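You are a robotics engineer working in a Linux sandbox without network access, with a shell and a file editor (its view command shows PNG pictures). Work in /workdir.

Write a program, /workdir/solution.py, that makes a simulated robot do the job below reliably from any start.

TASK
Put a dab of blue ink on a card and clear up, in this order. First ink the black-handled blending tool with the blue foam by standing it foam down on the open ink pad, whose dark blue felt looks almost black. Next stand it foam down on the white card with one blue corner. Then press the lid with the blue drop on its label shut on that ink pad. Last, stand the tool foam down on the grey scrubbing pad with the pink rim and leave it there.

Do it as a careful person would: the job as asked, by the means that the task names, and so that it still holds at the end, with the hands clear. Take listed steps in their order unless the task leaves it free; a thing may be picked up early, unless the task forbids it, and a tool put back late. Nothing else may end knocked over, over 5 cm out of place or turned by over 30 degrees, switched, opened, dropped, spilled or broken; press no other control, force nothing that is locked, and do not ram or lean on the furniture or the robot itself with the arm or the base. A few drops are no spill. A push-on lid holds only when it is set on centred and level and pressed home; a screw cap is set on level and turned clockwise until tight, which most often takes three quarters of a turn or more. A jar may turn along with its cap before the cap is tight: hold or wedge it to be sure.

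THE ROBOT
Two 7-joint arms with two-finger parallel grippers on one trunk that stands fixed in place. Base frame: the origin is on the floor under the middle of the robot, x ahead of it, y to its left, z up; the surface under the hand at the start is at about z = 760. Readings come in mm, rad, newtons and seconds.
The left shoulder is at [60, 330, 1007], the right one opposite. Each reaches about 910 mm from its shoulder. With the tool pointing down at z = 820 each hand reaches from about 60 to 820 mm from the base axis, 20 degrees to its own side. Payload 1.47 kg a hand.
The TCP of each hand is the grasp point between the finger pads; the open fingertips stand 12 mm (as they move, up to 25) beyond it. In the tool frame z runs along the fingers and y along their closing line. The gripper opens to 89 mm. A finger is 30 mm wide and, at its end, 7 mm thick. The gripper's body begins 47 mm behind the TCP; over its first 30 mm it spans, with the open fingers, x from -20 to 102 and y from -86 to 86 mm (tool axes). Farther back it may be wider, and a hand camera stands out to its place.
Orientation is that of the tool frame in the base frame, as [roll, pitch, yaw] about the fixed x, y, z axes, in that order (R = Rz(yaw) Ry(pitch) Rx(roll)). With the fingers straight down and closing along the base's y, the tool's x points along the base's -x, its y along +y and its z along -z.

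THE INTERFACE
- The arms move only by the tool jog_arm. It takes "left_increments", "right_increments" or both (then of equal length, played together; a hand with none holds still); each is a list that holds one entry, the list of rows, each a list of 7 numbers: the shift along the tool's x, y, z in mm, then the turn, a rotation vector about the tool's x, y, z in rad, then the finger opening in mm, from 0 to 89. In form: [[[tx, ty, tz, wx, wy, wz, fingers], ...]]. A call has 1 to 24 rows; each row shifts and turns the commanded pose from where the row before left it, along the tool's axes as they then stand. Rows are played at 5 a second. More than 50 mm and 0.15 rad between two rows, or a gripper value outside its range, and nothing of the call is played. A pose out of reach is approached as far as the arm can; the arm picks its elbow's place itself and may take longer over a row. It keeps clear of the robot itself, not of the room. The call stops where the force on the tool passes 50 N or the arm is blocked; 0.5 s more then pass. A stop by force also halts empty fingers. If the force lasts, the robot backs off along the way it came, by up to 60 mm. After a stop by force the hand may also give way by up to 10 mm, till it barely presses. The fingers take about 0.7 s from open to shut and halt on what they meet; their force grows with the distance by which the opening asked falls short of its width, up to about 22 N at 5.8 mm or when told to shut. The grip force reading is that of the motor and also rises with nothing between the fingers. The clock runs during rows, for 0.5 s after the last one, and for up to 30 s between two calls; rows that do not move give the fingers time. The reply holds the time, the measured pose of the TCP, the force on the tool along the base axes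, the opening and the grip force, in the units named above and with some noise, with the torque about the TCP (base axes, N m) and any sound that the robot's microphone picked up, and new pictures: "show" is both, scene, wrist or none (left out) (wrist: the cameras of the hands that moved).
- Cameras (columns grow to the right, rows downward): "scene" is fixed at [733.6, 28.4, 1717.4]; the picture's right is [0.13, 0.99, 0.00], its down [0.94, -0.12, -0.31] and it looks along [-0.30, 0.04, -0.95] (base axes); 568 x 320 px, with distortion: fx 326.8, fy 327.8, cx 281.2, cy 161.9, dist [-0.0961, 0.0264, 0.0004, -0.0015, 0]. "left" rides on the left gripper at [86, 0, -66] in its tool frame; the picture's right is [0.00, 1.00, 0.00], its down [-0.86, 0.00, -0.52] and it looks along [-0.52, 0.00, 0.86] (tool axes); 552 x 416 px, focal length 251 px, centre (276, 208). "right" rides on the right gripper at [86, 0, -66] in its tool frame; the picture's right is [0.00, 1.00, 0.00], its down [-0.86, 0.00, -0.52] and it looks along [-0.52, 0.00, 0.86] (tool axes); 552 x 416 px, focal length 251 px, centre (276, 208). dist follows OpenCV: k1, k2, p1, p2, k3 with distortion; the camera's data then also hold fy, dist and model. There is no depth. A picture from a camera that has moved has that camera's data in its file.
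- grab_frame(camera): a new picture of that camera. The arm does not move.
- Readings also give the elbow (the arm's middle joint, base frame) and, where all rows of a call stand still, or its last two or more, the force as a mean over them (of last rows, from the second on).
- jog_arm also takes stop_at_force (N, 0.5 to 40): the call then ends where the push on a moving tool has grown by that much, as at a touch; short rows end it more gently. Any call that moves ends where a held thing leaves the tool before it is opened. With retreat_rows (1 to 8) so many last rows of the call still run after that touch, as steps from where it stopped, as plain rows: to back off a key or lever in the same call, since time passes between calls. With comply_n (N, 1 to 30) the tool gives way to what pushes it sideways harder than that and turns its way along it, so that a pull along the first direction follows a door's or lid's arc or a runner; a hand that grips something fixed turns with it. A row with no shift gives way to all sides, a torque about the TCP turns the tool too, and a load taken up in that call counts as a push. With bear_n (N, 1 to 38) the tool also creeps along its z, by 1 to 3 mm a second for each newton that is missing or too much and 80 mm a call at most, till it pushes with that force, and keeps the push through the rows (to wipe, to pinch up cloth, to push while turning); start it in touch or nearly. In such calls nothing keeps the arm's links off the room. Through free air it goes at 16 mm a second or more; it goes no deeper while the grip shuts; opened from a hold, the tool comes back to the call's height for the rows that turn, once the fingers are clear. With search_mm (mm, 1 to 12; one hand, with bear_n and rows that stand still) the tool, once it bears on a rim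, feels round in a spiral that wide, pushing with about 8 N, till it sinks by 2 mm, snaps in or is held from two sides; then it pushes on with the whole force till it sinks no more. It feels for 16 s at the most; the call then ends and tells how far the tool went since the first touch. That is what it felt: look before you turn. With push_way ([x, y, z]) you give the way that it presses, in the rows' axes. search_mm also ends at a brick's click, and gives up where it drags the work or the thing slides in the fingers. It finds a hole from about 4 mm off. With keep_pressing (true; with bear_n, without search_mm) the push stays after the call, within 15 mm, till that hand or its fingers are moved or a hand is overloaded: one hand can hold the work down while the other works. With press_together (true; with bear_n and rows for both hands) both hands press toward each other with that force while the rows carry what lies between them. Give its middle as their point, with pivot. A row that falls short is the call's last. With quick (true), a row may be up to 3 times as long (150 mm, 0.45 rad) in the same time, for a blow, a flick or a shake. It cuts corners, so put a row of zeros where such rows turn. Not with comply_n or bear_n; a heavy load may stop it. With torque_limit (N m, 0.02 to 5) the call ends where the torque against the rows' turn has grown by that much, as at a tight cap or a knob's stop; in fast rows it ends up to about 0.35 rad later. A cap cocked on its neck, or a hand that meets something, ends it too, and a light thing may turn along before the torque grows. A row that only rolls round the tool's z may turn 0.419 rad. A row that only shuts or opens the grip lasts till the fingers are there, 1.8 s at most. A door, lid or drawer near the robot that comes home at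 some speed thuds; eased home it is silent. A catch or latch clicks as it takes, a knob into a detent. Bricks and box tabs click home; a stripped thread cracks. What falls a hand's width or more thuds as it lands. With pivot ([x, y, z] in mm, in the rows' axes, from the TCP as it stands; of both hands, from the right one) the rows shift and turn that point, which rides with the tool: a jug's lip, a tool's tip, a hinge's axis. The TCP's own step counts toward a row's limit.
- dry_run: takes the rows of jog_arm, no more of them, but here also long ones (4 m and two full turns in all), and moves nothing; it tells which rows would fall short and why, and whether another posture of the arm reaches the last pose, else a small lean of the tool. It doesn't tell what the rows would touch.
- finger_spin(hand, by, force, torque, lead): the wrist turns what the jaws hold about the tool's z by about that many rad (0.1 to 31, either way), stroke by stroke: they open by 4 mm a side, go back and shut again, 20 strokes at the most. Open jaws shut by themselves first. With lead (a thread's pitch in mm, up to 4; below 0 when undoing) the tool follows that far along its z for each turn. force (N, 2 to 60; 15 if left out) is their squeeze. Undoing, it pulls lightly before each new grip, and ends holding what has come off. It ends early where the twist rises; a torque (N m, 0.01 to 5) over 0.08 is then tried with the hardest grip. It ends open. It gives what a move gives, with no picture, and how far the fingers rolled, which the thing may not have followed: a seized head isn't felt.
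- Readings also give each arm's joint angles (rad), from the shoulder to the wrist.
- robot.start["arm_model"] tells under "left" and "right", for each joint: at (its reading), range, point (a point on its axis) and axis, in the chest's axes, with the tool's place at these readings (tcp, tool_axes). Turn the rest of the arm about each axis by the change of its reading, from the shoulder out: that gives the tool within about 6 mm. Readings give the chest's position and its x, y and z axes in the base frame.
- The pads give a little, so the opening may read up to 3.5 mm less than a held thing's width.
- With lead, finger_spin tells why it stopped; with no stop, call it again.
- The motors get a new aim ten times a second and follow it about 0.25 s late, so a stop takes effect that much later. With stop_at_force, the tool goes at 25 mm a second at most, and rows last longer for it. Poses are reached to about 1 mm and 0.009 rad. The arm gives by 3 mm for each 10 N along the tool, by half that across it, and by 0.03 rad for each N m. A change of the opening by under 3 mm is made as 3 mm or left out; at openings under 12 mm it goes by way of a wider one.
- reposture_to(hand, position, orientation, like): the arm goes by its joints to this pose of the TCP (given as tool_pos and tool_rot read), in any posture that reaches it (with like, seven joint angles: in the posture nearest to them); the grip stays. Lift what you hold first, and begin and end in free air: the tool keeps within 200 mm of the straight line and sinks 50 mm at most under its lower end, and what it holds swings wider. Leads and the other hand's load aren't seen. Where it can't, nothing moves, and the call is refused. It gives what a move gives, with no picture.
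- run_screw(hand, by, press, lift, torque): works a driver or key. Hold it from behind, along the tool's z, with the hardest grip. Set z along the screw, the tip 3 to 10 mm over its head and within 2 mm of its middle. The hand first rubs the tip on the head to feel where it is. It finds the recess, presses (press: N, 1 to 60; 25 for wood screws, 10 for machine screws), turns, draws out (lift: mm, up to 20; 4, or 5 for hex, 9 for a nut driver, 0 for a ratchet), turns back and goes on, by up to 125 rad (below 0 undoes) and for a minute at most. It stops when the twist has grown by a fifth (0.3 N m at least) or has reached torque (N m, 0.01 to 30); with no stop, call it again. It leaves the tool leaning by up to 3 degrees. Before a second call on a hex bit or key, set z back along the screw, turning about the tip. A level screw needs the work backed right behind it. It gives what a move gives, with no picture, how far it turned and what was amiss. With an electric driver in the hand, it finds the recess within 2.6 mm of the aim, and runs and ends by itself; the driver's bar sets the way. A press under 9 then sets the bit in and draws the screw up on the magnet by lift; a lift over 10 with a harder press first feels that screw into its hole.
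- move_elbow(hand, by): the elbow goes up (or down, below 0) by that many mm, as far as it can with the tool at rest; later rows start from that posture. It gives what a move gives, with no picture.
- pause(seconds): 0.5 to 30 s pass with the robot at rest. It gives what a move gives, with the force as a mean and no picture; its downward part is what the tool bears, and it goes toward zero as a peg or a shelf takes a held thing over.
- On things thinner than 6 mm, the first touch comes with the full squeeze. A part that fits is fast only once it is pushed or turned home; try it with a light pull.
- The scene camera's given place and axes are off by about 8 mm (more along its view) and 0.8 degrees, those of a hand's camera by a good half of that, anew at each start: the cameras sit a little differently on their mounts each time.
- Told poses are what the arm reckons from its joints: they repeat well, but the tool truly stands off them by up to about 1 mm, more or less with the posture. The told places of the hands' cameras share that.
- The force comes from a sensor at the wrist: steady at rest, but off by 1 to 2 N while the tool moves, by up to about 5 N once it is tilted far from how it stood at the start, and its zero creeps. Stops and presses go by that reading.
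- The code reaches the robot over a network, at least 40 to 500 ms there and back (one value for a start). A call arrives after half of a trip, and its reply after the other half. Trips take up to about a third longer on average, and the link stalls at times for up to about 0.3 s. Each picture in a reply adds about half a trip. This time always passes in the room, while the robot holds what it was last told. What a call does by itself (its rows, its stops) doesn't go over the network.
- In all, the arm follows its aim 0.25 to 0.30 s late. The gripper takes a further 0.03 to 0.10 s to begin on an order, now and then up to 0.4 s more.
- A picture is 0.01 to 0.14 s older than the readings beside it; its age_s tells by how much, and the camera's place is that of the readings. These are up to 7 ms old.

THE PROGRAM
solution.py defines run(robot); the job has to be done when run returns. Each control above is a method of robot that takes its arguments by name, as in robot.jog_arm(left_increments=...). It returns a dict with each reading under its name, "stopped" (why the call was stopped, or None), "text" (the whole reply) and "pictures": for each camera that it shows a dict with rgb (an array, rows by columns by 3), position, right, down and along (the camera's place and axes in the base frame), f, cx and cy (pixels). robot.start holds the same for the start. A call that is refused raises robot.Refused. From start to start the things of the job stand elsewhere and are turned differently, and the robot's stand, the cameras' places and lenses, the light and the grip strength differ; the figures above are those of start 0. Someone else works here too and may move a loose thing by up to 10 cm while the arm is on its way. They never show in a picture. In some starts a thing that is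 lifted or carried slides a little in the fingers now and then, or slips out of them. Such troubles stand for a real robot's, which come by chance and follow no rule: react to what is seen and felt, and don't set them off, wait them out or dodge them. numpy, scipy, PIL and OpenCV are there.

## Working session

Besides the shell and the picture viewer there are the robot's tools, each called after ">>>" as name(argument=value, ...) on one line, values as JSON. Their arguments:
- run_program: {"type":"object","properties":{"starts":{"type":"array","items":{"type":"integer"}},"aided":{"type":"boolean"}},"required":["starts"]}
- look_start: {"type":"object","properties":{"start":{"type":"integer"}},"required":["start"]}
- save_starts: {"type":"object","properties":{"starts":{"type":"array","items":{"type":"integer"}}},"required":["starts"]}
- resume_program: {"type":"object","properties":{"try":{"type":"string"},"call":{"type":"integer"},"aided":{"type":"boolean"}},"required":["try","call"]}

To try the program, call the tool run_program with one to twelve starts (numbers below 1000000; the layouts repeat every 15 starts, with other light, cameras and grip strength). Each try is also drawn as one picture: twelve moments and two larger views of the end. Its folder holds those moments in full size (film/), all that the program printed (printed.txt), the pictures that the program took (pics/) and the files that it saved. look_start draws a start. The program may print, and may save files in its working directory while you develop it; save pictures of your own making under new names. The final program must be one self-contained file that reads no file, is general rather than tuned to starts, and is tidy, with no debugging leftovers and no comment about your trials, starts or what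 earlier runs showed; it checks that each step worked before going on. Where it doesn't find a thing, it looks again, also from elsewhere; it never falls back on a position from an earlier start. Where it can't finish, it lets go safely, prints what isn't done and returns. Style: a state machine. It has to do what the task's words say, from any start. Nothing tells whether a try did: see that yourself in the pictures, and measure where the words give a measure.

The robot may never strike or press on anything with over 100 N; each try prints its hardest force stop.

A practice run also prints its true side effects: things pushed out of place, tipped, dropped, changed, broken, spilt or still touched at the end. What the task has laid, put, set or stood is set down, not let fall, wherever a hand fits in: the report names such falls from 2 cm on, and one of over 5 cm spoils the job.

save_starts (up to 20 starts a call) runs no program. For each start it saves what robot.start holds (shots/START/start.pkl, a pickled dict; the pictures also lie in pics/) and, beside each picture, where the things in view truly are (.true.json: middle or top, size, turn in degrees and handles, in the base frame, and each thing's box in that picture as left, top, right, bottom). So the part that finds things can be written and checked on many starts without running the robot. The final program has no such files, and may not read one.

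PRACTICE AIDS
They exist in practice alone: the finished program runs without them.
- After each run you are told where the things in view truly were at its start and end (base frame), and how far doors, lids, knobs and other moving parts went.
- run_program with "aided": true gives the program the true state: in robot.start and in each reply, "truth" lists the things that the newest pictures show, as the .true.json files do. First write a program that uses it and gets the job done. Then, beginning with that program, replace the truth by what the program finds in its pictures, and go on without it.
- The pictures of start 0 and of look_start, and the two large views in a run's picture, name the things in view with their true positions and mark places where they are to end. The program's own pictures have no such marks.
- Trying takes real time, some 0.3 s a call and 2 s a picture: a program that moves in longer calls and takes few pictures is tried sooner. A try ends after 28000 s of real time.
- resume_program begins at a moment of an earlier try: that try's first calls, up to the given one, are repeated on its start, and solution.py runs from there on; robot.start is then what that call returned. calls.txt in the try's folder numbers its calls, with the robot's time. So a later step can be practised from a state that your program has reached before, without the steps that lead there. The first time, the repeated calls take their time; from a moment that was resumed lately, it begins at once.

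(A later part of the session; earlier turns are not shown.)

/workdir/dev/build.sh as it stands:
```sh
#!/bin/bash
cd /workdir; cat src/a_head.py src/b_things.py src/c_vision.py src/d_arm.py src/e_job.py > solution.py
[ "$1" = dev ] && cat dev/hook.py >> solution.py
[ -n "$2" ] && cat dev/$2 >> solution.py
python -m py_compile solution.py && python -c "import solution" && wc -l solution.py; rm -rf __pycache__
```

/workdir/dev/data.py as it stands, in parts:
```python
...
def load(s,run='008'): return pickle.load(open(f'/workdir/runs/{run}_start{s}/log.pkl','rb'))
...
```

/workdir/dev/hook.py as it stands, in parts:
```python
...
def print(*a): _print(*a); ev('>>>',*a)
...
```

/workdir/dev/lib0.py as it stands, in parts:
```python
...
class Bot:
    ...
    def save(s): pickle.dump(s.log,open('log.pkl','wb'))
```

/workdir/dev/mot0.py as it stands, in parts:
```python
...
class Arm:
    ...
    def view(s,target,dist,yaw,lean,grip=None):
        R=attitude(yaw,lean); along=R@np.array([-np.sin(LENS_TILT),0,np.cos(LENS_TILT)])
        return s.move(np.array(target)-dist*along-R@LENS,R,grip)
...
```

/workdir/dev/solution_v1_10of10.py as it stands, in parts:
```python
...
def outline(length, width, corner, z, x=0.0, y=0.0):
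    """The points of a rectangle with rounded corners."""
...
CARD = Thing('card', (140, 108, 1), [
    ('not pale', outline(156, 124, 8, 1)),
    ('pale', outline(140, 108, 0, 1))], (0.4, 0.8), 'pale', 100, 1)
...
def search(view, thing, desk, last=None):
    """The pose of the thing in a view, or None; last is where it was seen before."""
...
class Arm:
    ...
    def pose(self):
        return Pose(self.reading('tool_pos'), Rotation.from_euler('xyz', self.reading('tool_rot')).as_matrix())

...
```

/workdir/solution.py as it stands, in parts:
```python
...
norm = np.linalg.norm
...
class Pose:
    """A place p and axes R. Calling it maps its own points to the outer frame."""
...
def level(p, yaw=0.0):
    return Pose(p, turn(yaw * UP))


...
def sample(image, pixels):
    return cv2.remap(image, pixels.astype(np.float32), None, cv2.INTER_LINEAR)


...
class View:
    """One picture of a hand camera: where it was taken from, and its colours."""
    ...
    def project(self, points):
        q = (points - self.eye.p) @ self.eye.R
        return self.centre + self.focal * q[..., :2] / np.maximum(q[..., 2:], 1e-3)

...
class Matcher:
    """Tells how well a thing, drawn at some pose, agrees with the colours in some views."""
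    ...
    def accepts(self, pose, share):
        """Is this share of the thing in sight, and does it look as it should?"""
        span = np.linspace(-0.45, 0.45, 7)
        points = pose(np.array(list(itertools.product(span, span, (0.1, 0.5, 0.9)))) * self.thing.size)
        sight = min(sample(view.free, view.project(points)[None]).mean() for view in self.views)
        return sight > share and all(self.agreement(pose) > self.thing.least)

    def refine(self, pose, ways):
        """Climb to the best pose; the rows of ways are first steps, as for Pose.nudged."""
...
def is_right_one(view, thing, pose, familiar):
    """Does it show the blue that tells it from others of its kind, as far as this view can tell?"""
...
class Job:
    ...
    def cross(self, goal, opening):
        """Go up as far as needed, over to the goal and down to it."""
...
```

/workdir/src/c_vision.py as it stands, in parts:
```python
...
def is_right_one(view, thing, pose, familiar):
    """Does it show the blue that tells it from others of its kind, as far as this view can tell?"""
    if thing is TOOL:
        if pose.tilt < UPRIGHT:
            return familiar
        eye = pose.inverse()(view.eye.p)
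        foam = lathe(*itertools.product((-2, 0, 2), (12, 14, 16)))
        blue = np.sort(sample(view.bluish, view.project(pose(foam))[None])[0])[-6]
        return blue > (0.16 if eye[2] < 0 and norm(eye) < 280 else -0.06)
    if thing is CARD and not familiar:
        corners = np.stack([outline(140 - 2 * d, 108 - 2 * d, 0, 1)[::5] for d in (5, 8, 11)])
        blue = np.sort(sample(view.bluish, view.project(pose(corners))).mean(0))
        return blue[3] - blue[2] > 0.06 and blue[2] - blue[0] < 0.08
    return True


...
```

View /workdir/dev/a.png

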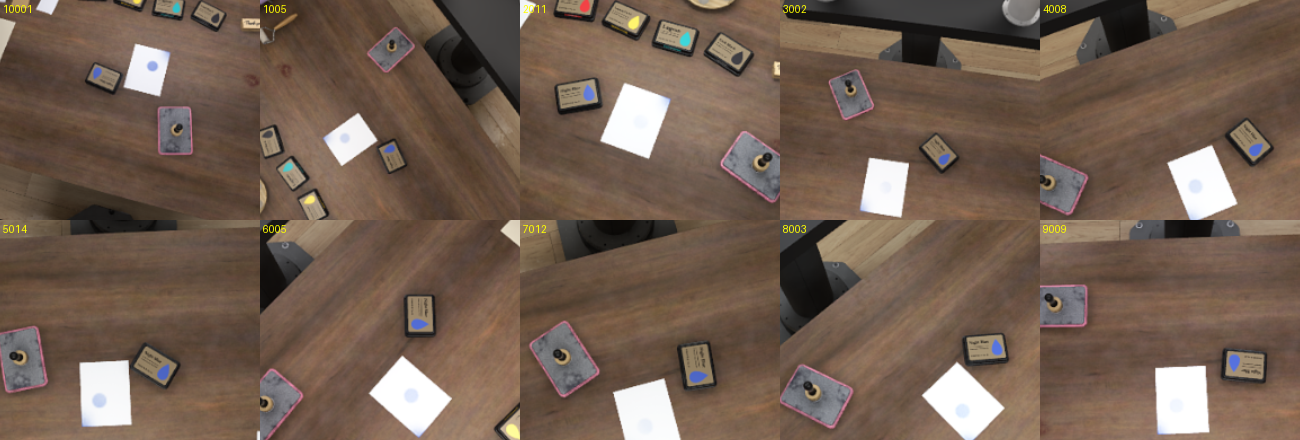

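View /workdir/dev/b.png

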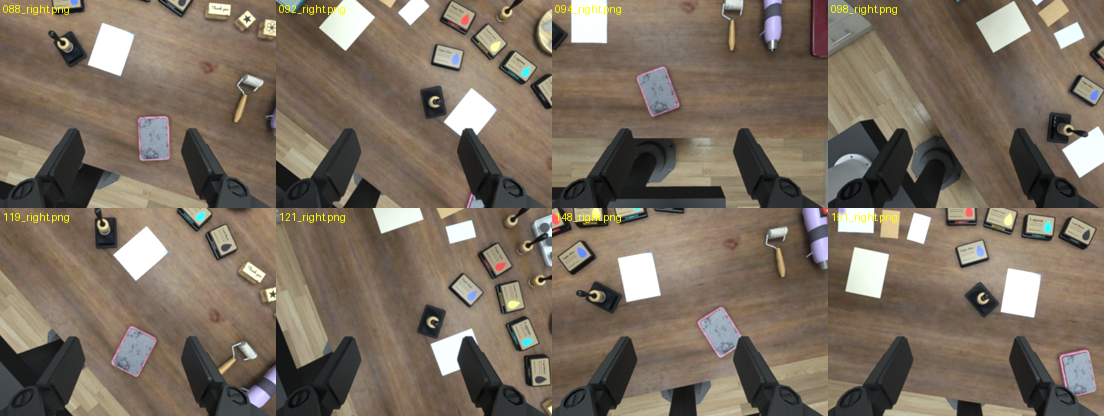

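```bash
cd /workdir && cat > dev/card.py <<'EOF'
import sys,glob,json,os,re,pickle
sys.path.insert(0,'/workdir')
import numpy as np, cv2
from PIL import Image
from multiprocessing import Pool
import solution as S
al=np.array([-0.517,0,0.856]); al/=np.linalg.norm(al)
LENS=S.Pose([86,0,-66],np.array([[0,1,0],np.cross(al,[0,1,0]),al]).T)
LAY={0:(689,26),1:(639,26),2:(689,-24),3:(689,-24),4:(739,-74),5:(689,-24),6:(689,-24),7:(739,-74),8:(739,-24),9:(639,-74),10:(739,-74),11:(689,-24),12:(639,-24),13:(739,26),14:(689,-24)}
def views(d,n=12):
    hue={}
    for f in sorted(glob.glob(d+'/pics/*.png'))[3:3+n]:
        j=json.load(open(f[:-4]+'.json')); j['rgb']=np.array(Image.open(f).convert('RGB')); h=f[-6:]
        v=S.View(j,LENS,89,np.zeros(6),hue.get(h)); hue[h]=v.hue
        yield os.path.basename(f),v
def one(d):
    st=int(d.split('start')[-1]); c=np.array([*LAY[st%15],760.]); out=[]
    for name,v in views(d,45 if st==8003 else 12):
        for kind,p in (('white',S.level(c,-0.008)),('cream',S.level(c+[-19,489,0],-0.035))):
            m=S.Matcher(S.CARD,[v],p.p)
            px=v.project(p.p)
            if not (0<px[0]<552 and 0<px[1]<416): continue
            q=m.refine(p,S.SLIDE)
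            if not m.accepts(q,0.9): continue
            g=np.dstack(np.meshgrid(np.arange(-74,74.),np.arange(-58,58.),1.))
            out.append(dict(start=st,name=name,kind=kind,dist=np.linalg.norm(q.p-v.eye.p),ok=S.is_right_one(v,S.CARD,q,False),plan=S.sample(v.rgb,v.project(q(g))),blu=S.sample(v.bluish,v.project(q(g))),hue=v.hue))
    return out
if __name__=='__main__':
    ds={}
    for p in ('016','017','021','027','029','032','033'):
        for d in glob.glob(f'/workdir/runs/{p}_*'): ds[d.split('start')[-1]]=d
    R=sum(Pool(4).map(one,list(ds.values())),[]); pickle.dump(R,open('/workdir/dev/card.pkl','wb'))
    for st in sorted({r['start'] for r in R}):
        w=[r for r in R if r['start']==st and r['kind']=='white']; c=[r for r in R if r['start']==st and r['kind']=='cream']
        print(st,'white ok',sum(r['ok'] for r in w),'/',len(w),'cream ok',sum(r['ok'] for r in c),'/',len(c),end=' | ')
EOF
python dev/card.py; python - <<'EOF'
import pickle,numpy as np,cv2
from PIL import Image
R=pickle.load(open('/workdir/dev/card.pkl','rb'))
bad=[r for r in R if r['kind']=='white' and not r['ok']]; cr=sorted([r for r in R if r['kind']=='cream'],key=lambda r:-np.median(r['plan'][...,2]))[:8]
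print();print(len(bad),[(r['start'],int(r['dist']),np.median(r['plan'].reshape(-1,3),0).astype(int).tolist()) for r in bad[::2]+cr])
L=(bad[::max(1,len(bad)//16)][:16]+cr); L+=[L[-1]]*(-len(L)%8)
Image.fromarray(np.uint8(np.vstack([np.hstack([r['plan'] for r in L[i:i+8]]) for i in range(0,len(L),8)]))).save('/workdir/dev/a.png')
EOF
```

```text
0 white ok 4 / 8 cream ok 0 / 1 | 1 white ok 8 / 8 cream ok 0 / 0 | 2 white ok 5 / 7 cream ok 0 / 0 | 3 white ok 5 / 7 cream ok 0 / 0 | 4 white ok 3 / 3 cream ok 0 / 0 | 5 white ok 5 / 7 cream ok 0 / 1 | 6 white ok 7 / 8 cream ok 0 / 0 | 7 white ok 5 / 5 cream ok 0 / 0 | 8 white ok 6 / 7 cream ok 0 / 0 | 9 white ok 4 / 5 cream ok 0 / 0 | 10 white ok 5 / 5 cream ok 0 / 1 | 11 white ok 4 / 4 cream ok 0 / 1 | 12 white ok 8 / 8 cream ok 0 / 1 | 13 white ok 3 / 5 cream ok 0 / 1 | 14 white ok 4 / 5 cream ok 0 / 0 | 101 white ok 3 / 4 cream ok 0 / 1 | 202 white ok 5 / 5 cream ok 0 / 0 | 303 white ok 4 / 6 cream ok 0 / 1 | 404 white ok 8 / 8 cream ok 0 / 0 | 505 white ok 3 / 5 cream ok 0 / 1 | 606 white ok 6 / 7 cream ok 0 / 0 | 1005 white ok 7 / 8 cream ok 0 / 0 | 2011 white ok 6 / 6 cream ok 0 / 0 | 3002 white ok 5 / 6 cream ok 0 / 1 | 4008 white ok 6 / 8 cream ok 0 / 0 | 5014 white ok 5 / 5 cream ok 0 / 0 | 6005 white ok 6 / 8 cream ok 0 / 1 | 7012 white ok 3 / 3 cream ok 1 / 2 | 8003 white ok 3 / 21 cream ok 1 / 6 | 9009 white ok 4 / 8 cream ok 0 / 2 | 10001 white ok 6 / 8 cream ok 0 / 0 | 
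52 [(3, 390, [254, 254, 254]), (9, 251, [254, 236, 230]), (13, 290, [222, 218, 222]), (8, 480, [233, 233, 228]), (5, 463, [254, 254, 254]), (0, 445, [254, 254, 254]), (0, 471, [254, 254, 254]), (505, 416, [254, 254, 254]), (303, 260, [206, 213, 216]), (101, 259, [186, 182, 179]), (2, 258, [225, 243, 254]), (6005, 393, [254, 254, 254]), (4008, 395, [254, 254, 254]), (9009, 397, [254, 254, 254]), (9009, 252, [254, 254, 254]), (3002, 259, [191, 186, 189]), (8003, 403, [254, 254, 254]), (8003, 397, [248, 254, 254]), (8003, 289, [253, 254, 254]), (8003, 444, [254, 254, 254]), (8003, 488, [254, 254, 254]), (8003, 493, [254, 254, 254]), (8003, 487, [250, 254, 254]), (8003, 493, [250, 254, 254]), (8003, 446, [254, 254, 254]), (10001, 470, [254, 254, 254]), (8003, 497, [246, 254, 243]), (505, 455, [254, 254, 242]), (8003, 517, [244, 254, 242]), (8003, 521, [243, 253, 240]), (11, 471, [254, 254, 239]), (8003, 482, [240, 246, 233]), (5, 472, [251, 250, 231]), (9009, 524, [247, 242, 228])]
```

View /workdir/dev/a.png

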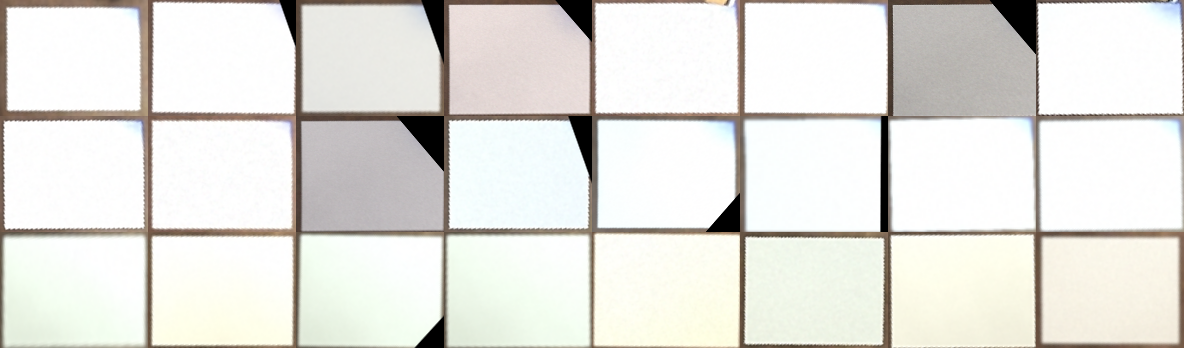

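```bash
cd /workdir && python - <<'EOF'
import pickle,numpy as np,cv2
R=pickle.load(open('/workdir/dev/card.pkl','rb'))
def metric(r,ins):
    p=r['plan']; c=np.log(p[...,2]+4)-np.log(p[...,0]+4); out=[]
    for sx in (-1,1):
        for sy in (-1,1):
            pts=[(58+sy*(54-a),74+sx*(70-b)) for a in ins for b in ins]
            if min(p[q].max() for q in pts)<5: return None
            out.append(np.sort([c[q] for q in pts])[-3:].mean())
    out=np.sort(out); mid=np.median(c[30:86,30:118])
    return out[3]-max(out[2],mid)
for ins in ((1,3,5,8),(2,4,6,9),(3,5,8)):
    w=[(metric(r,ins),r) for r in R if r['kind']=='white']; c=[(metric(r,ins),r) for r in R if r['kind']=='cream']
    wv=np.array([m for m,_ in w if m is not None]); cv=np.array([m for m,_ in c if m is not None])
    print(ins,len(wv),'white low',np.sort(wv)[:14].round(3),'pct',np.percentile(wv,[10,25,50]).round(3),len(cv),'cream high',np.sort(cv)[-5:].round(3))
print([(r['start'],r['name'],int(r['dist']),round(m,3)) for m,r in w if m is not None and m<0.04])
for r in R:
    if r['kind']=='cream' and r['ok']: print(r['start'],r['name'],metric(r,(2,4,6,9)),r['plan'][[6,6,110,110],[6,142,6,142]].round())
EOF
```

```text
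(1, 3, 5, 8) 183 white low [0.002 0.011 0.107 0.116 0.121 0.124 0.149 0.156 0.169 0.172 0.179 0.181
 0.187 0.188] pct [0.198 0.225 0.25 ] 19 cream high [0.014 0.014 0.014 0.017 0.027]
(2, 4, 6, 9) 184 white low [0.001 0.019 0.079 0.104 0.123 0.141 0.147 0.16  0.163 0.168 0.169 0.17
 0.183 0.184] pct [0.192 0.22  0.245] 19 cream high [0.01  0.014 0.017 0.019 0.03 ]
(3, 5, 8) 184 white low [0.002 0.011 0.042 0.043 0.08  0.096 0.109 0.11  0.116 0.125 0.149 0.153
 0.156 0.158] pct [0.171 0.206 0.237] 19 cream high [0.01  0.012 0.013 0.017 0.037]
[(9, '036_right.png', 251, np.float32(0.011)), (9009, '036_right.png', 252, np.float32(0.002))]
7012 005_left.png None [[208. 199. 181.]
 [207. 197. 176.]
 [199. 189. 168.]
 [  0.   0.   0.]]
8003 151_right.png 0.008436521 [[247. 254. 245.]
 [253. 254. 252.]
 [226. 235. 219.]
 [247. 255. 243.]]
```

```bash
cd /workdir && python - <<'EOF'
def sub(f,a,b):
    s=open(f).read(); assert s.count(a)==1,(f,a,s.count(a)); open(f,'w').write(s.replace(a,b))
sub('src/c_vision.py',"""        corners = np.stack([outline(140 - 2 * d, 108 - 2 * d, 0, 1)[::5] for d in (5, 8, 11)])
        blue = np.sort(sample(view.bluish, view.project(pose(corners))).mean(0))
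        return blue[3] - blue[2] > 0.06 and blue[2] - blue[0] < 0.08
""","""        corners = np.stack([outline(*(CARD.size[:2] - 2 * np.array(inset)), 0, 1)[::5]
                            for inset in itertools.product((2, 4, 6, 9), repeat=2)], 1)
        pixels = view.project(pose(corners))
        red, _, blue = cv2.split(sample(view.rgb, pixels) + 4)
        paper = (blue > 0.8 * np.median(blue)) & (sample(view.free, pixels) > 0)
        tints = np.sort(np.sort(np.where(paper, np.log(blue / red), -1))[:, -3:].mean(1))
        return tints[2] > -0.5 and tints[3] > tints[2] + 0.06
""")
EOF
dev/build.sh; python dev/card.py; rm -rf __pycache__
```

```text
1372 solution.py
0 white ok 8 / 8 cream ok 0 / 1 | 1 white ok 8 / 8 cream ok 0 / 0 | 2 white ok 6 / 7 cream ok 0 / 0 | 3 white ok 7 / 7 cream ok 0 / 0 | 4 white ok 3 / 3 cream ok 0 / 0 | 5 white ok 7 / 7 cream ok 0 / 1 | 6 white ok 7 / 8 cream ok 0 / 0 | 7 white ok 5 / 5 cream ok 0 / 0 | 8 white ok 6 / 7 cream ok 0 / 0 | 9 white ok 4 / 5 cream ok 0 / 0 | 10 white ok 5 / 5 cream ok 0 / 1 | 11 white ok 4 / 4 cream ok 0 / 1 | 12 white ok 8 / 8 cream ok 0 / 1 | 13 white ok 3 / 5 cream ok 0 / 1 | 14 white ok 4 / 5 cream ok 0 / 0 | 101 white ok 3 / 4 cream ok 0 / 1 | 202 white ok 5 / 5 cream ok 0 / 0 | 303 white ok 5 / 6 cream ok 0 / 1 | 404 white ok 8 / 8 cream ok 0 / 0 | 505 white ok 5 / 5 cream ok 0 / 1 | 606 white ok 6 / 7 cream ok 0 / 0 | 1005 white ok 8 / 8 cream ok 0 / 0 | 2011 white ok 6 / 6 cream ok 0 / 0 | 3002 white ok 5 / 6 cream ok 0 / 1 | 4008 white ok 7 / 8 cream ok 0 / 0 | 5014 white ok 5 / 5 cream ok 0 / 0 | 6005 white ok 7 / 8 cream ok 0 / 1 | 7012 white ok 3 / 3 cream ok 0 / 2 | 8003 white ok 20 / 21 cream ok 0 / 6 | 9009 white ok 7 / 8 cream ok 0 / 2 | 10001 white ok 7 / 8 cream ok 0 / 0 | 
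```

```bash
cd /workdir && cat > dev/allsee.py <<'EOF'
import sys,glob
sys.path.insert(0,'/workdir/dev')
from card import *
PADS={0:(615,142),1:(645,158),2:(587,107),3:(645,119),4:(690,43),5:(588,119),6:(609,91),7:(665,48),8:(698,98),9:(578,59),10:(745,58),11:(634,89),12:(614,126),13:(647,176),14:(662,122)}
SCR={0:(413,-134),1:(630,-244),2:(447,-162),3:(570,-329),4:(655,-255),5:(477,-239),6:(486,-268),7:(577,-208),8:(517,-241),9:(424,-340),10:(596,-200),11:(532,-141),12:(570,-350),13:(612,-139),14:(525,-260)}
def one(d):
    st=int(d.split('start')[-1]); L=st%15; c=np.array(LAY[L],float)
    true={S.TOOL:c+[55.5,-77],S.PAD:PADS[L],S.CARD:c,S.LID:c+[95,175],S.SCRUBBER:SCR[L]}
    V=list(views(d)); s=f'{st}: '
    for t,p in true.items():
        found=[(n,S.search(v,t,760.)) for n,v in V]; found=[(n,q) for n,q in found if q]
        bad=[(n,q.p[:2].round().tolist()) for n,q in found if np.linalg.norm(q.p[:2]-p)>25]
        s+=f'{t.name.split()[-1][:4]} {len(found)-len(bad)}'+(f' BAD{bad}' if bad else '')+'  '
    return s
if __name__=='__main__':
    print('\n'.join(Pool(4).map(one,[d for p in sys.argv[1:] for d in sorted(glob.glob(f'/workdir/runs/{p}_*'))])))
EOF
python dev/allsee.py 029 033; rm -rf __pycache__
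```

```text
101: tool 5  pad 9  card 3  lid 6  pad 6  
202: tool 6  pad 8  card 5  lid 4  pad 5  
303: tool 5  pad 8  card 5  lid 6  pad 4  
404: tool 6  pad 8  card 8  lid 6  pad 3  
505: tool 6  pad 7  card 5  lid 4  pad 5  
606: tool 5  pad 9  card 5  lid 6  pad 2  
10001: tool 5  pad 9  card 7  lid 6  pad 6  
1005: tool 7  pad 8  card 8  lid 5  pad 3  
2011: tool 9  pad 8  card 6  lid 5  pad 5  
3002: tool 5  pad 8  card 5  lid 6  pad 3  
4008: tool 5  pad 7  card 7  lid 6  pad 3  
5014: tool 6  pad 8  card 5  lid 4  pad 5  
6005: tool 5  pad 8  card 7  lid 6  pad 2  
7012: tool 5  pad 8  card 3  lid 3  pad 5  
8003: tool 6  pad 6  card 6  lid 4  pad 3  
9009: tool 6  pad 8  card 7  lid 6  pad 1  
```

```bash
cd /workdir && dev/build.sh && wc -l solution.py && python -m py_compile solution.py && ls && ls dev && ls -d */ | head -50
```

```text
1372 solution.py
1372 solution.py
__pycache__
dev
pics
runs
shots
solution.py
src
start0
a.png
allsee.py
b.png
bare_016_start4.png
bare_017_start14.png
build.sh
card.pkl
card.py
common.py
dab.py
data.py
ends.png
ends.py
ev.sh
hook.py
lib0.py
m0.png
m1.png
mc.py
mc_lid.py
mc_tool.py
mont.py
mont2.py
mot0.py
mounts.pkl
mounts2.pkl
qs.py
search.pkl
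sheet.py
show.py
solution_v1_10of10.py
src_before_recovery
sum.py
t_cal.py
v0.py
v1.py
v2.py
v3.py
v4.py
v5.py
v6.py
v7.py
v8.py
v9.py
vis1.py
w0.png
w1.png
w1.py
w2.py
w3.py
w4.py
w5.py
w6.py
wind.py
x_drop.py
x_ink.py
x_lay.py
x_ldrop.py
x_lid.py
x_press.py
x_room.py
x_seat.py
zoom.py
__pycache__/
dev/
pics/
runs/
shots/
src/
start0/
```

```bash
cd /workdir && sed -n 1,520p solution.py
```

```text
"""Dab blue ink on a card and clear up.

The blending tool is stood on the open ink pad, then on the card; the lid is
pressed shut on the pad; the tool is left standing on the scrubbing pad.
Everything is found with the hand cameras, and looked at again just before it
is touched. Units are mm, rad and N; places are in the base frame.
"""
import contextlib
import functools
import itertools

import cv2
import numpy as np
from scipy.ndimage import gaussian_filter1d
from scipy.optimize import least_squares, minimize
from scipy.spatial.transform import Rotation

UP = np.array([0.0, 0.0, 1.0])
rad = np.radians
norm = np.linalg.norm


class Trouble(Exception):
    """A step did not go as planned."""


# ------------------------------------------------------------------ geometry

def turn(vector):
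    return Rotation.from_rotvec(vector).as_matrix()


def wrap(angle):
    return (angle + np.pi) % (2 * np.pi) - np.pi


def heading(yaw):
    return np.array([np.cos(yaw), np.sin(yaw), 0.0])


def bearing(vector):
    return np.arctan2(vector[1], vector[0])


def swing_to(axis):
    """The rotation vector that takes the vertical to this axis."""
    cross = np.array([-axis[1], axis[0], 0.0])
    return cross * np.arctan2(norm(cross), axis[2]) / max(norm(cross), 1e-9)


class Pose:
    """A place p and axes R. Calling it maps its own points to the outer frame."""

    def __init__(self, p, R=np.eye(3)):
        self.p, self.R = np.array(p, float), R

    def __call__(self, points):
        return np.asarray(points, float) @ self.R.T + self.p

    def __mul__(self, other):
        return Pose(self(other.p), self.R @ other.R)

    def inverse(self):
        return Pose(-self.p @ self.R, self.R.T)

    def shifted(self, by):
        return Pose(self.p + by, self.R)

    def nudged(self, by, pivot):
        """Shifted by by[:3] and turned by by[3:] about its own point pivot."""
        R = turn(by[3:]) @ self.R
        return Pose(self(pivot) + by[:3] - R @ pivot, R)

    @property
    def yaw(self):
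        return bearing(self.R[:, 0])

    @property
    def tilt(self):
        return norm(swing_to(self.R[:, 2]))


def level(p, yaw=0.0):
    return Pose(p, turn(yaw * UP))


def outline(length, width, corner, z, x=0.0, y=0.0):
    """The points of a rectangle with rounded corners."""
    points = []
    for quarter, (sx, sy) in enumerate(((1, 1), (-1, 1), (-1, -1), (1, -1))):
        middle = [x + sx * (length / 2 - corner), y + sy * (width / 2 - corner), z]
        points += [middle + corner * heading(rad(90 * quarter + a)) for a in (0, 22.5, 45, 67.5, 90)]
    return np.array(points)


def slab(length, width, corner, low, high):
    return np.vstack([outline(length, width, corner, z) for z in (low, high)])


def lathe(*profile):
    """A convex body of revolution, from (height, radius) pairs."""
    return np.vstack([outline(2 * r, 2 * r, r, z) for z, r in profile])


# -------------------------------------------------------------------- things

class Thing:
    """What a thing looks like: convex parts (colour, points), from below upward.

    Its frame lies in the middle of its foot, with x along its length. A first
    part of a "not" colour is a margin around it. least is how well each colour
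    has to agree with a picture. It is searched for as a patch of the key
    colour, key_size wide and key_height above the foot.
    """

    def __init__(self, name, size, parts, least, key, key_size, key_height):
        self.name, self.size, self.parts, self.least = name, np.array(size, float), parts, least
        self.key, self.key_size, self.key_height = key, key_size, key_height
        self.height = size[2]
        self.middle = np.array([0, 0, self.height / 2])
        self.body = [points for colour, points in parts if not colour.startswith('not')]


PAD = Thing('open ink pad', (96, 69, 16), [
    ('not black', slab(110, 83, 10, 0, 5)),
    ('black', slab(96, 69, 6, 0, 5)),
    ('black', slab(78, 51, 3, 5, 16))], (0.4, 0.65), 'black', 60, 8)
LID = Thing('lid', (96, 69, 14), [
    ('black', np.vstack([slab(96, 69, 6, 0, 5), outline(91, 64, 6, 14)])),
    ('not black', outline(80, 53, 2, 14)),
    ('blue', np.vstack([outline(22, 26, 11, 14, 23, -6), [[23, 19, 14]]]))], (0.0, 0.5, 0.3), 'blue', 22, 14)
CARD = Thing('card', (140, 108, 1), [
    ('not pale', outline(156, 124, 8, 1)),
    ('pale', outline(140, 108, 0, 1))], (0.4, 0.8), 'pale', 100, 1)
SCRUBBER = Thing('scrubbing pad', (135, 95, 14), [
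    ('pink', slab(135, 95, 9, 0, 13)),
    ('pale', outline(126, 86, 6, 14))], (0.3, 0.4), 'pale', 80, 14)
TOOL = Thing('blending tool', (33, 33, 78), [
    ('pale', lathe((0, 15), (5.2, 15.4))),
    ('black', lathe((5.2, 14.8), (8, 14.8))),
    ('tan', lathe((8, 15), (25.2, 15))),
    ('black', lathe((25.2, 9), (30.5, 5.2))),
    ('black', lathe((30.5, 5.2), (39, 4.2))),
    ('black', lathe((39, 4.2), (49, 5.5))),
    ('black', lathe((49, 5.5), (59, 7.7), (67, 8.4), (73.5, 7.3), (77.5, 3.5)))], (-1, 0.1, 0.4), 'tan', 22, 24)

LABEL = np.array([80.0, 53.0])         # on the lid
FLANGE = np.array([96.0, 69.0])        # the ink pad's foot
FLANGE_HEIGHT = 4
FELT = np.array([76.0, 49.0])
SEAT_HEIGHT = 6.4                      # of the lid's foot when it sits on the pad, not yet pressed
SLEEVE_CORNER = np.array([40.0, 26.5, 4.0])      # inside the lid, where it fits round the pad's rim
LID_OPENING = 82
SKIRT_GRIP = 67.3                      # at a smaller opening the fingers hold the lid by its upper step
DRUM = np.array([0.0, 0.0, 17.0])      # the middle of the tool's wooden part
BULB = np.array([0.0, 0.0, 68.0])      # where the tool's handle is thickest
UPRIGHT = rad(15)                      # the most that a standing tool may seem to lean
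LYING_TILT = rad(99)                   # it lies on its drum's edge and that bulb
LYING_HEIGHT = 16                      # of the middle of its drum


# -------------------------------------------------------------------- vision

DESK_HUE = np.array([0.225, -0.21])    # log red/green and blue/green of the wood in white light


def fingertip(opening):
    """How far the fingertips stand beyond the TCP."""
    return float(np.interp(opening, [0, 14, 40, 69, 89], [24.5, 25.2, 24.2, 18.8, 12]))


def gripper_parts(opening):
    """The convex pieces of the gripper that its own camera sees."""
    gap, tip = opening / 2, fingertip(opening)
    sections = [(16, gap, gap + 7, tip), (16, gap, gap + 8, tip - 14), (16, gap, gap + 14, tip - 22),
                (16, gap, gap + 16, tip - 40), (22, gap - 3, gap + 28, tip - 44),
                (22, gap / 2, 0.6 * gap + 42, -52), (22, 0, 0.6 * gap + 42, -70)]
    for side in (-1, 1):
        rings = [[[x, side * y, z] for x in (-half, half) for y in (inner, outer)]
                 for half, inner, outer, z in sections]
        for ring, following in zip(rings, rings[1:]):
            yield np.array(ring + following)
    yield np.array(list(itertools.product((-20, 30), (-50, 50), (-54, -70))))


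def fill(image, pixels, value):
    hull = cv2.convexHull(np.round(8 * np.clip(pixels, -3000, 3000)).astype(np.int32))
    cv2.fillConvexPoly(image, hull, value, shift=3)


def sample(image, pixels):
    return cv2.remap(image, pixels.astype(np.float32), None, cv2.INTER_LINEAR)


def soften(image):
    return cv2.blur(cv2.blur(image, (71, 71)), (71, 71))


def disc(size):
    return cv2.getStructuringElement(cv2.MORPH_ELLIPSE, (int(size) | 1,) * 2)


def told_pose(picture):
    return Pose(picture['position'], np.array([picture[k] for k in ('right', 'down', 'along')]).T)


class View:
    """One picture of a hand camera: where it was taken from, and its colours."""

    def __init__(self, picture, lens, opening, mount, hue):
        self.rgb = np.asarray(picture['rgb'], np.float32)
        self.grey = self.rgb.mean(2)
        self.focal = picture['f']
        self.centre = np.array([picture['cx'], picture['cy']]) - 0.5
        self.told = told_pose(picture)
        self.hand = self.told * lens.inverse()
        self.remount(mount)
        self.free = np.ones(self.grey.shape, np.uint8)
        self.hide(gripper_parts(opening), self.hand)
        self.read_colours(hue)

    def remount(self, mount):
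        self.eye = self.told * Pose(mount[:3], turn(mount[3:]))

    def project(self, points):
        q = (points - self.eye.p) @ self.eye.R
        return self.centre + self.focal * q[..., :2] / np.maximum(q[..., 2:], 1e-3)

    def onto(self, pixels, z):
        """Where these pixels' rays meet the height z."""
        flat = (pixels - self.centre) / self.focal
        rays = np.concatenate([flat, np.ones_like(flat[..., :1])], -1) @ self.eye.R.T
        return self.eye.p + rays * (z - self.eye.p[2]) / np.minimum(rays[..., 2:], -1e-3)

    def hide(self, parts, pose):
        """Leave what these parts cover out of all later measuring."""
        covered = np.zeros_like(self.free)
        for points in parts:
            fill(covered, self.project(pose(points)), 1)
        self.free[cv2.dilate(covered, disc(7)) > 0] = 0

    def read_colours(self, hue):
        """Rate each pixel from -1 to 1 for each colour, with the desk as the standard."""
        r, g, b = cv2.split(np.log(cv2.GaussianBlur(self.rgb, (0, 0), 0.8) + 4))
        hues = np.dstack([r - g, b - g])
        desk = self.free > 0
        self.hue = np.median(hues[desk], 0) if hue is None else hue
        desk &= np.abs(hues - self.hue).max(2) < 0.08
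        weight = desk.astype(np.float32) + 0.02
        light = g - soften(np.where(desk, g, np.median(g[desk] if desk.any() else g)) * weight) / soften(weight)
        unclipped = np.clip((252 - self.rgb.min(2, keepdims=True)) / 15, 0, 1)
        red, blue = cv2.split(np.float32((hues - self.hue + DESK_HUE) * unclipped))
        warm, purple = (red - blue) / 2, red + blue
        self.bluish = blue - np.maximum(red, 0)
        tests = {
            'black': [(-0.05 - light - 2.4 * np.maximum(warm, 0)) / 0.2, (0.3 + warm) / 0.1],
            'pale': [(light + 0.25) / 0.2, (0.11 - warm) / 0.05, (0.25 - purple) / 0.1],
            'tan': [(light + 0.6) / 0.2, (warm - 0.07) / 0.04, (0.1 * np.maximum(light, 0) - 0.095 - purple) / 0.04],
            'blue': [(light + 0.8) / 0.2, (-0.15 - warm) / 0.08, (purple - 0.05) / 0.08],
            'pink': [(light + 1.0) / 0.2, (warm - 0.02) / 0.05, (purple - 0.22) / 0.1]}
        self.colour = {name: np.clip(np.min(terms, 0), -1, 1) for name, terms in tests.items()}


def calibrate(views, spot):
    """Find the camera's mounting error and the desk's height from overlapping pictures.

    They are the values with which all pictures put the grain of the desk
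    around spot in the same place.
    """
    half, patch = 260, 20
    grid = np.dstack(np.meshgrid(spot[0] + np.arange(-half, half), spot[1] + np.arange(-half, half)))
    told = np.r_[np.zeros(6), spot[2]]
    scale = np.array([1, 1, 1, 0.005, 0.005, 0.005, 1])
    guess = told
    for reach in (20, 10, 4):
        plans = []
        for view in views:
            view.remount(guess[:6])
            pixels = view.project(np.dstack([grid, np.full(grid.shape[:2], guess[6])]))
            plan = np.log(sample(view.grey, pixels) + 10)
            seen = sample(cv2.erode(view.free, disc(2 * reach + 5)), pixels)
            seen = cv2.erode(seen, np.ones((2 * patch + 7,) * 2, np.uint8), borderValue=0)
            plans.append((view, cv2.GaussianBlur(plan, (0, 0), 1.6) - cv2.GaussianBlur(plan, (0, 0), 6), seen))
        pairs = []
        for (one, plan, seen), (other, other_plan, other_seen) in itertools.combinations(plans, 2):
            matches = []
            wide = patch + reach
            for row, col in itertools.product(range(wide, 2 * half - wide - 1, patch), repeat=2):
                if seen[row, col] and other_seen[row, col]:
                    match = match_patch(plan[row - patch:row + patch + 1, col - patch:col + patch + 1],
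                                        other_plan[row - wide:row + wide + 1, col - wide:col + wide + 1])
                    if match:
                        here = np.r_[grid[row, col], guess[6]]
                        matches.append((one.project(here), other.project(here + np.r_[match[0], 0]), match[1]))
            if matches:
                pairs.append((one, other, *map(np.array, zip(*matches))))

        def misfit(x):
            for view in views:
                view.remount(x[:6])
            gaps = [np.einsum('nk,nkl->nl', (one.onto(a, x[6]) - other.onto(b, x[6]))[:, :2], weight).ravel()
                    for one, other, a, b, weight in pairs]
            return np.concatenate(gaps + [(x - told) / (10 * scale)])

        for loss in ('soft_l1', 'cauchy'):
            guess = least_squares(misfit, guess, loss=loss, x_scale=scale).x
    if abs(guess[6] - spot[2]) < 3:      # nothing speaks against the told height
        mount = least_squares(lambda x: misfit(np.r_[x, spot[2]]), guess[:6], loss='cauchy', x_scale=scale[:6]).x
        guess = np.r_[mount, spot[2]]
    for view in views:
        view.remount(guess[:6])
    return guess[:6], guess[6]


def match_patch(patch, area):
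    """Where the patch lies in the area, from its middle, with a 2 x 2 weight; or None."""
    scores = cv2.matchTemplate(area, patch, cv2.TM_CCOEFF_NORMED)
    _, best, _, (col, row) = cv2.minMaxLoc(scores)
    if best < 0.6 or min(col, row) == 0 or max(col, row) == len(scores) - 1:
        return None
    n = scores[row - 1:row + 2, col - 1:col + 2]
    mixed = (n[0, 2] + n[2, 0] - n[2, 2] - n[0, 0]) / 4
    sharpness = np.array([[2 * best - n[1, 0] - n[1, 2], mixed], [mixed, 2 * best - n[0, 1] - n[2, 1]]])
    if np.linalg.eigvalsh(sharpness)[0] < 1e-3:
        return None
    fine = np.linalg.solve(sharpness, [(n[1, 2] - n[1, 0]) / 2, (n[2, 1] - n[0, 1]) / 2])
    if np.abs(fine).max() > 1.5:
        return None
    return fine + [col, row] - len(scores) // 2, 2.5 * np.linalg.cholesky(sharpness / max(1 - best, 0.08))


class Matcher:
    """Tells how well a thing, drawn at some pose, agrees with the colours in some views."""

    def __init__(self, thing, views, near):
        self.thing, self.views = thing, views
        self.colours = list(dict.fromkeys(colour for colour, _ in thing.parts))
        self.points = np.vstack([points for _, points in thing.parts])
        self.ends = np.cumsum([0] + [len(points) for _, points in thing.parts])
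        self.ratings = [np.dstack([0 * view.grey] + [self.rating(view, colour, near) for colour in self.colours])
                        for view in views]

    def rating(self, view, colour, near):
        if colour.startswith('not'):
            return -view.colour[colour[4:]] * view.free
        rating = view.colour[colour] * view.free
        if self.thing is TOOL:      # against a wide patch of its own colour a part tells nothing
            radius = (23 if colour == 'tan' else 15) * view.focal / norm(near - view.eye.p)
            core = cv2.distanceTransform(np.uint8(rating > 0), cv2.DIST_L2, 5) > radius
            wide = cv2.distanceTransform(np.uint8(~core), cv2.DIST_L2, 5) < 1.2 * radius
            rating[wide & (rating > 0)] = 0.1
        return rating

    def drawings(self, pose):
        """For each view: the thing's colour numbers, their ratings, and which pixels are in sight."""
        for view, ratings in zip(self.views, self.ratings):
            pixels = view.project(pose(self.points))
            size = np.array(view.grey.shape[::-1])
            low = np.clip(pixels.min(0), 0, size - 1).astype(int)
            high = np.clip(pixels.max(0) + 2, low + 1, size).astype(int)
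            window = np.s_[low[1]:high[1], low[0]:high[0]]
            drawing = np.zeros((high - low)[::-1], np.uint8)
            from_above = pose.inverse()(view.eye.p)[2] > self.thing.middle[2] / 2
            for k in range(len(self.thing.parts))[::1 if from_above else -1]:
                number = self.colours.index(self.thing.parts[k][0]) + 1
                fill(drawing, pixels[self.ends[k]:self.ends[k + 1]] - low, number)
            yield drawing, np.take_along_axis(ratings[window], drawing[..., None], 2)[..., 0], view.free[window]

    def score(self, pose):
        """The pixels that agree, less those that do not."""
        return sum(rated.sum() for _, rated, _ in self.drawings(pose))

    def agreement(self, pose):
        """The mean rating of each colour's visible pixels, in the view where it is worst."""
        bins = len(self.colours) + 1
        return np.min([np.bincount(drawing.ravel(), rated.ravel(), bins)
                       / (np.bincount(drawing.ravel(), free.ravel(), bins) + 10)
                       for drawing, rated, free in self.drawings(pose)], 0)[1:]

    def accepts(self, pose, share):
        """Is this share of the thing in sight, and does it look as it should?"""
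        span = np.linspace(-0.45, 0.45, 7)
        points = pose(np.array(list(itertools.product(span, span, (0.1, 0.5, 0.9)))) * self.thing.size)
        sight = min(sample(view.free, view.project(points)[None]).mean() for view in self.views)
        return sight > share and all(self.agreement(pose) > self.thing.least)

    def refine(self, pose, ways):
        """Climb to the best pose; the rows of ways are first steps, as for Pose.nudged."""
        ways = np.array(ways, float)
        x = np.zeros(len(ways))
        for step in (1.0, 0.4):
            simplex = x + step * np.vstack([0 * x, np.eye(len(x))])
            options = dict(initial_simplex=simplex, xatol=0.04, fatol=np.inf, maxfev=250)
            x = minimize(lambda x: 5 * x @ x - self.score(pose.nudged(x @ ways, self.thing.middle)), x,
                         method='Nelder-Mead', options=options).x
        return pose.nudged(x @ ways, self.thing.middle)


STEPS = np.diag([5, 5, 5, 0.12, 0.12, 0.12])
SLIDE = STEPS[[0, 1, 5]]
FREE_DOUBT = np.array([20, 20, 20, 0.5, 0.5, 0.5])
FLAT_DOUBT = np.array([20, 20, 20, 1e-4, 1e-4, 0.5])


def tool_ways(pose):
    """The five ways in which the tool can be seen to move."""
    return np.vstack([STEPS[:3], np.c_[np.zeros((2, 3)), 0.12 * pose.R[:, :2].T]])


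def bare_desk(view, grid):
    """At which of these places does the view show nothing but the desk?"""
    bare = np.max([view.colour[name] for name in ('black', 'pale', 'pink')], 0) < 0
    return cv2.medianBlur(sample(np.uint8(bare) * view.free, view.project(grid)), 3) > 0


def patches(view, thing, floor):
    """The middles of the patches in a view that could be the thing's key colour."""
    z = floor + thing.key_height
    grid = np.dstack(np.meshgrid(np.arange(330, 950, 2.0), np.arange(-650, 650, 2.0), z))
    plan = sample(np.maximum(view.colour[thing.key], 0) * view.free, view.project(grid))
    width = int(thing.key_size / 2) | 1
    if thing is TOOL:      # the handle hides the middle of the drum; labels are of its colour, but wide
        plan = cv2.morphologyEx(cv2.medianBlur(plan, 3), cv2.MORPH_CLOSE, disc(width + 2))
        plan -= np.minimum(plan, cv2.dilate(cv2.erode(plan, disc(2 * width + 1)), disc(3 * width)))
    strength = cv2.blur(plan, (width, width)) - 0.8 * cv2.blur(plan, (2 * width + 1,) * 2)
    found = []
    while len(found) < (12 if thing is TOOL else 4):
        _, best, _, (col, row) = cv2.minMaxLoc(strength)
        if best < 0.12:
            break
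        found.append(grid[row, col])
        cv2.circle(strength, (col, row), width, 0, -1)
    return found


def guesses(thing, patch, floor):
    """The poses in which the thing would show its key colour at this patch."""
    foot = np.r_[patch[:2], floor]
    if thing is not TOOL:
        key = np.array([23, -3, 0]) if thing is LID else np.zeros(3)
        return [level(foot, yaw) * Pose(-key) for yaw in rad(np.arange(0, 360 if thing is LID else 180, 10))]
    lying = Pose([0, 0, LYING_HEIGHT], turn([0, LYING_TILT, 0])) * Pose(-DRUM)
    return [level(foot)] + [level(foot, yaw) * lying for yaw in rad(np.arange(0, 360, 12))]


def is_right_one(view, thing, pose, familiar):
    """Does it show the blue that tells it from others of its kind, as far as this view can tell?"""
    if thing is TOOL:
        if pose.tilt < UPRIGHT:
            return familiar
        eye = pose.inverse()(view.eye.p)
        foam = lathe(*itertools.product((-2, 0, 2), (12, 14, 16)))
        blue = np.sort(sample(view.bluish, view.project(pose(foam))[None])[0])[-6]
        return blue > (0.16 if eye[2] < 0 and norm(eye) < 280 else -0.06)
    if thing is CARD and not familiar:
        corners = np.stack([outline(*(CARD.size[:2] - 2 * np.array(inset)), 0, 1)[::5]
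                            for inset in itertools.product((2, 4, 6, 9), repeat=2)], 1)
        pixels = view.project(pose(corners))
        red, _, blue = cv2.split(sample(view.rgb, pixels) + 4)
        paper = (blue > 0.8 * np.median(blue)) & (sample(view.free, pixels) > 0)
        tints = np.sort(np.sort(np.where(paper, np.log(blue / red), -1))[:, -3:].mean(1))
        return tints[2] > -0.5 and tints[3] > tints[2] + 0.06
    return True


def search(view, thing, desk, last=None):
    """The pose of the thing in a view, or None; last is where it was seen before."""
    floor = np.clip(last.p[2], desk, desk + PAD.height) if last and last.tilt < UPRIGHT else desk
    found = []
    for poses in [guesses(thing, patch, floor) for patch in patches(view, thing, floor)] + [[last]] * bool(last):
        matcher = Matcher(thing, [view], poses[0].p)
        pose = matcher.refine(max(poses, key=matcher.score), SLIDE)
        familiar = last is not None and norm(pose.p - last.p) < 200
        if matcher.accepts(pose, 0.7 if familiar else 0.9) and is_right_one(view, thing, pose, familiar):
            found.append((familiar + np.mean(matcher.agreement(pose)), pose))
    return max(found, key=lambda entry: entry[0])[1] if found else None


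def trace(view, thing, pose, doubt):
    """Fit the lid's label or the pad's flange to its edges in a view, to a fraction of a pixel.

    doubt bounds the change of the pose, as for Pose.nudged. Gives None where the edges are not there.
    """
    half, margin, rising = (LABEL / 2, 4, -1) if thing is LID else (FLANGE / 2, 9, 1)
    points, outward = [], []
    for axis, side in itertools.product((0, 1), (-1, 1)):
        normal, along = side * np.eye(3)[axis], np.eye(3)[1 - axis]
        faces_eye = pose.inverse()(view.eye.p) @ normal > half[axis]
        z = LID.height if thing is LID else 0 if faces_eye else FLANGE_HEIGHT
        for t in np.arange(margin - half[1 - axis], half[1 - axis] - margin, 1.5):
            points.append([half[axis] * normal + (t + d) * along + z * UP for d in (-0.5, 0, 0.5)])
            outward.append(normal)
    points, outward = np.array(points), np.array(outward)
    x = np.zeros(6)
    for reach in (7, 4, 2.5):
        pixels = view.project(pose.nudged(x, thing.middle)(points))
        beyond = view.project(pose.nudged(x, thing.middle)(points[:, 1] + outward)) - pixels[:, 1]
        normals = (pixels[:, 2] - pixels[:, 0])[:, ::-1] * [1, -1]
        normals *= (np.sign((normals * beyond).sum(1)) / norm(normals, axis=1))[:, None]
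        offsets = np.arange(-reach - 1, reach + 1.1, 0.25)
        lines = [pixels[:, k, None] + offsets[:, None] * normals[:, None] for k in range(3)]
        profile = np.mean([sample(view.grey, line) for line in lines], 0)
        slope = rising * gaussian_filter1d(profile, 3, axis=1, order=1)
        peak = slope[:, 4:-4].argmax(1) + 4
        before, at, after = (slope[np.arange(len(peak)), peak + d] for d in (-1, 0, 1))
        edge = offsets[peak] + 0.125 * (after - before) / np.maximum(2 * at - before - after, 1e-6)
        seen = sample(view.free, lines[1]).min(1) > 0
        good = seen & (at > 0.015 * profile.mean(1)) & (at >= np.maximum(before, after))
        target = pixels[:, 1] + edge[:, None] * normals

        def gaps(x):
            return ((view.project(pose.nudged(x, thing.middle)(points[:, 1])) - target) * normals).sum(1)[good]

        x = least_squares(lambda x: np.r_[gaps(x), x / doubt], x, loss='soft_l1' if reach > 5 else 'cauchy',
                          f_scale=0.4, x_scale=STEPS.diagonal()).x
    close = np.abs(gaps(x)) < 0.8
    if close.sum() < 0.7 * seen.sum() or np.abs(outward[good][close]).sum(0)[:2].min() < 15:
        return None
    return pose.nudged(x, thing.middle)
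```

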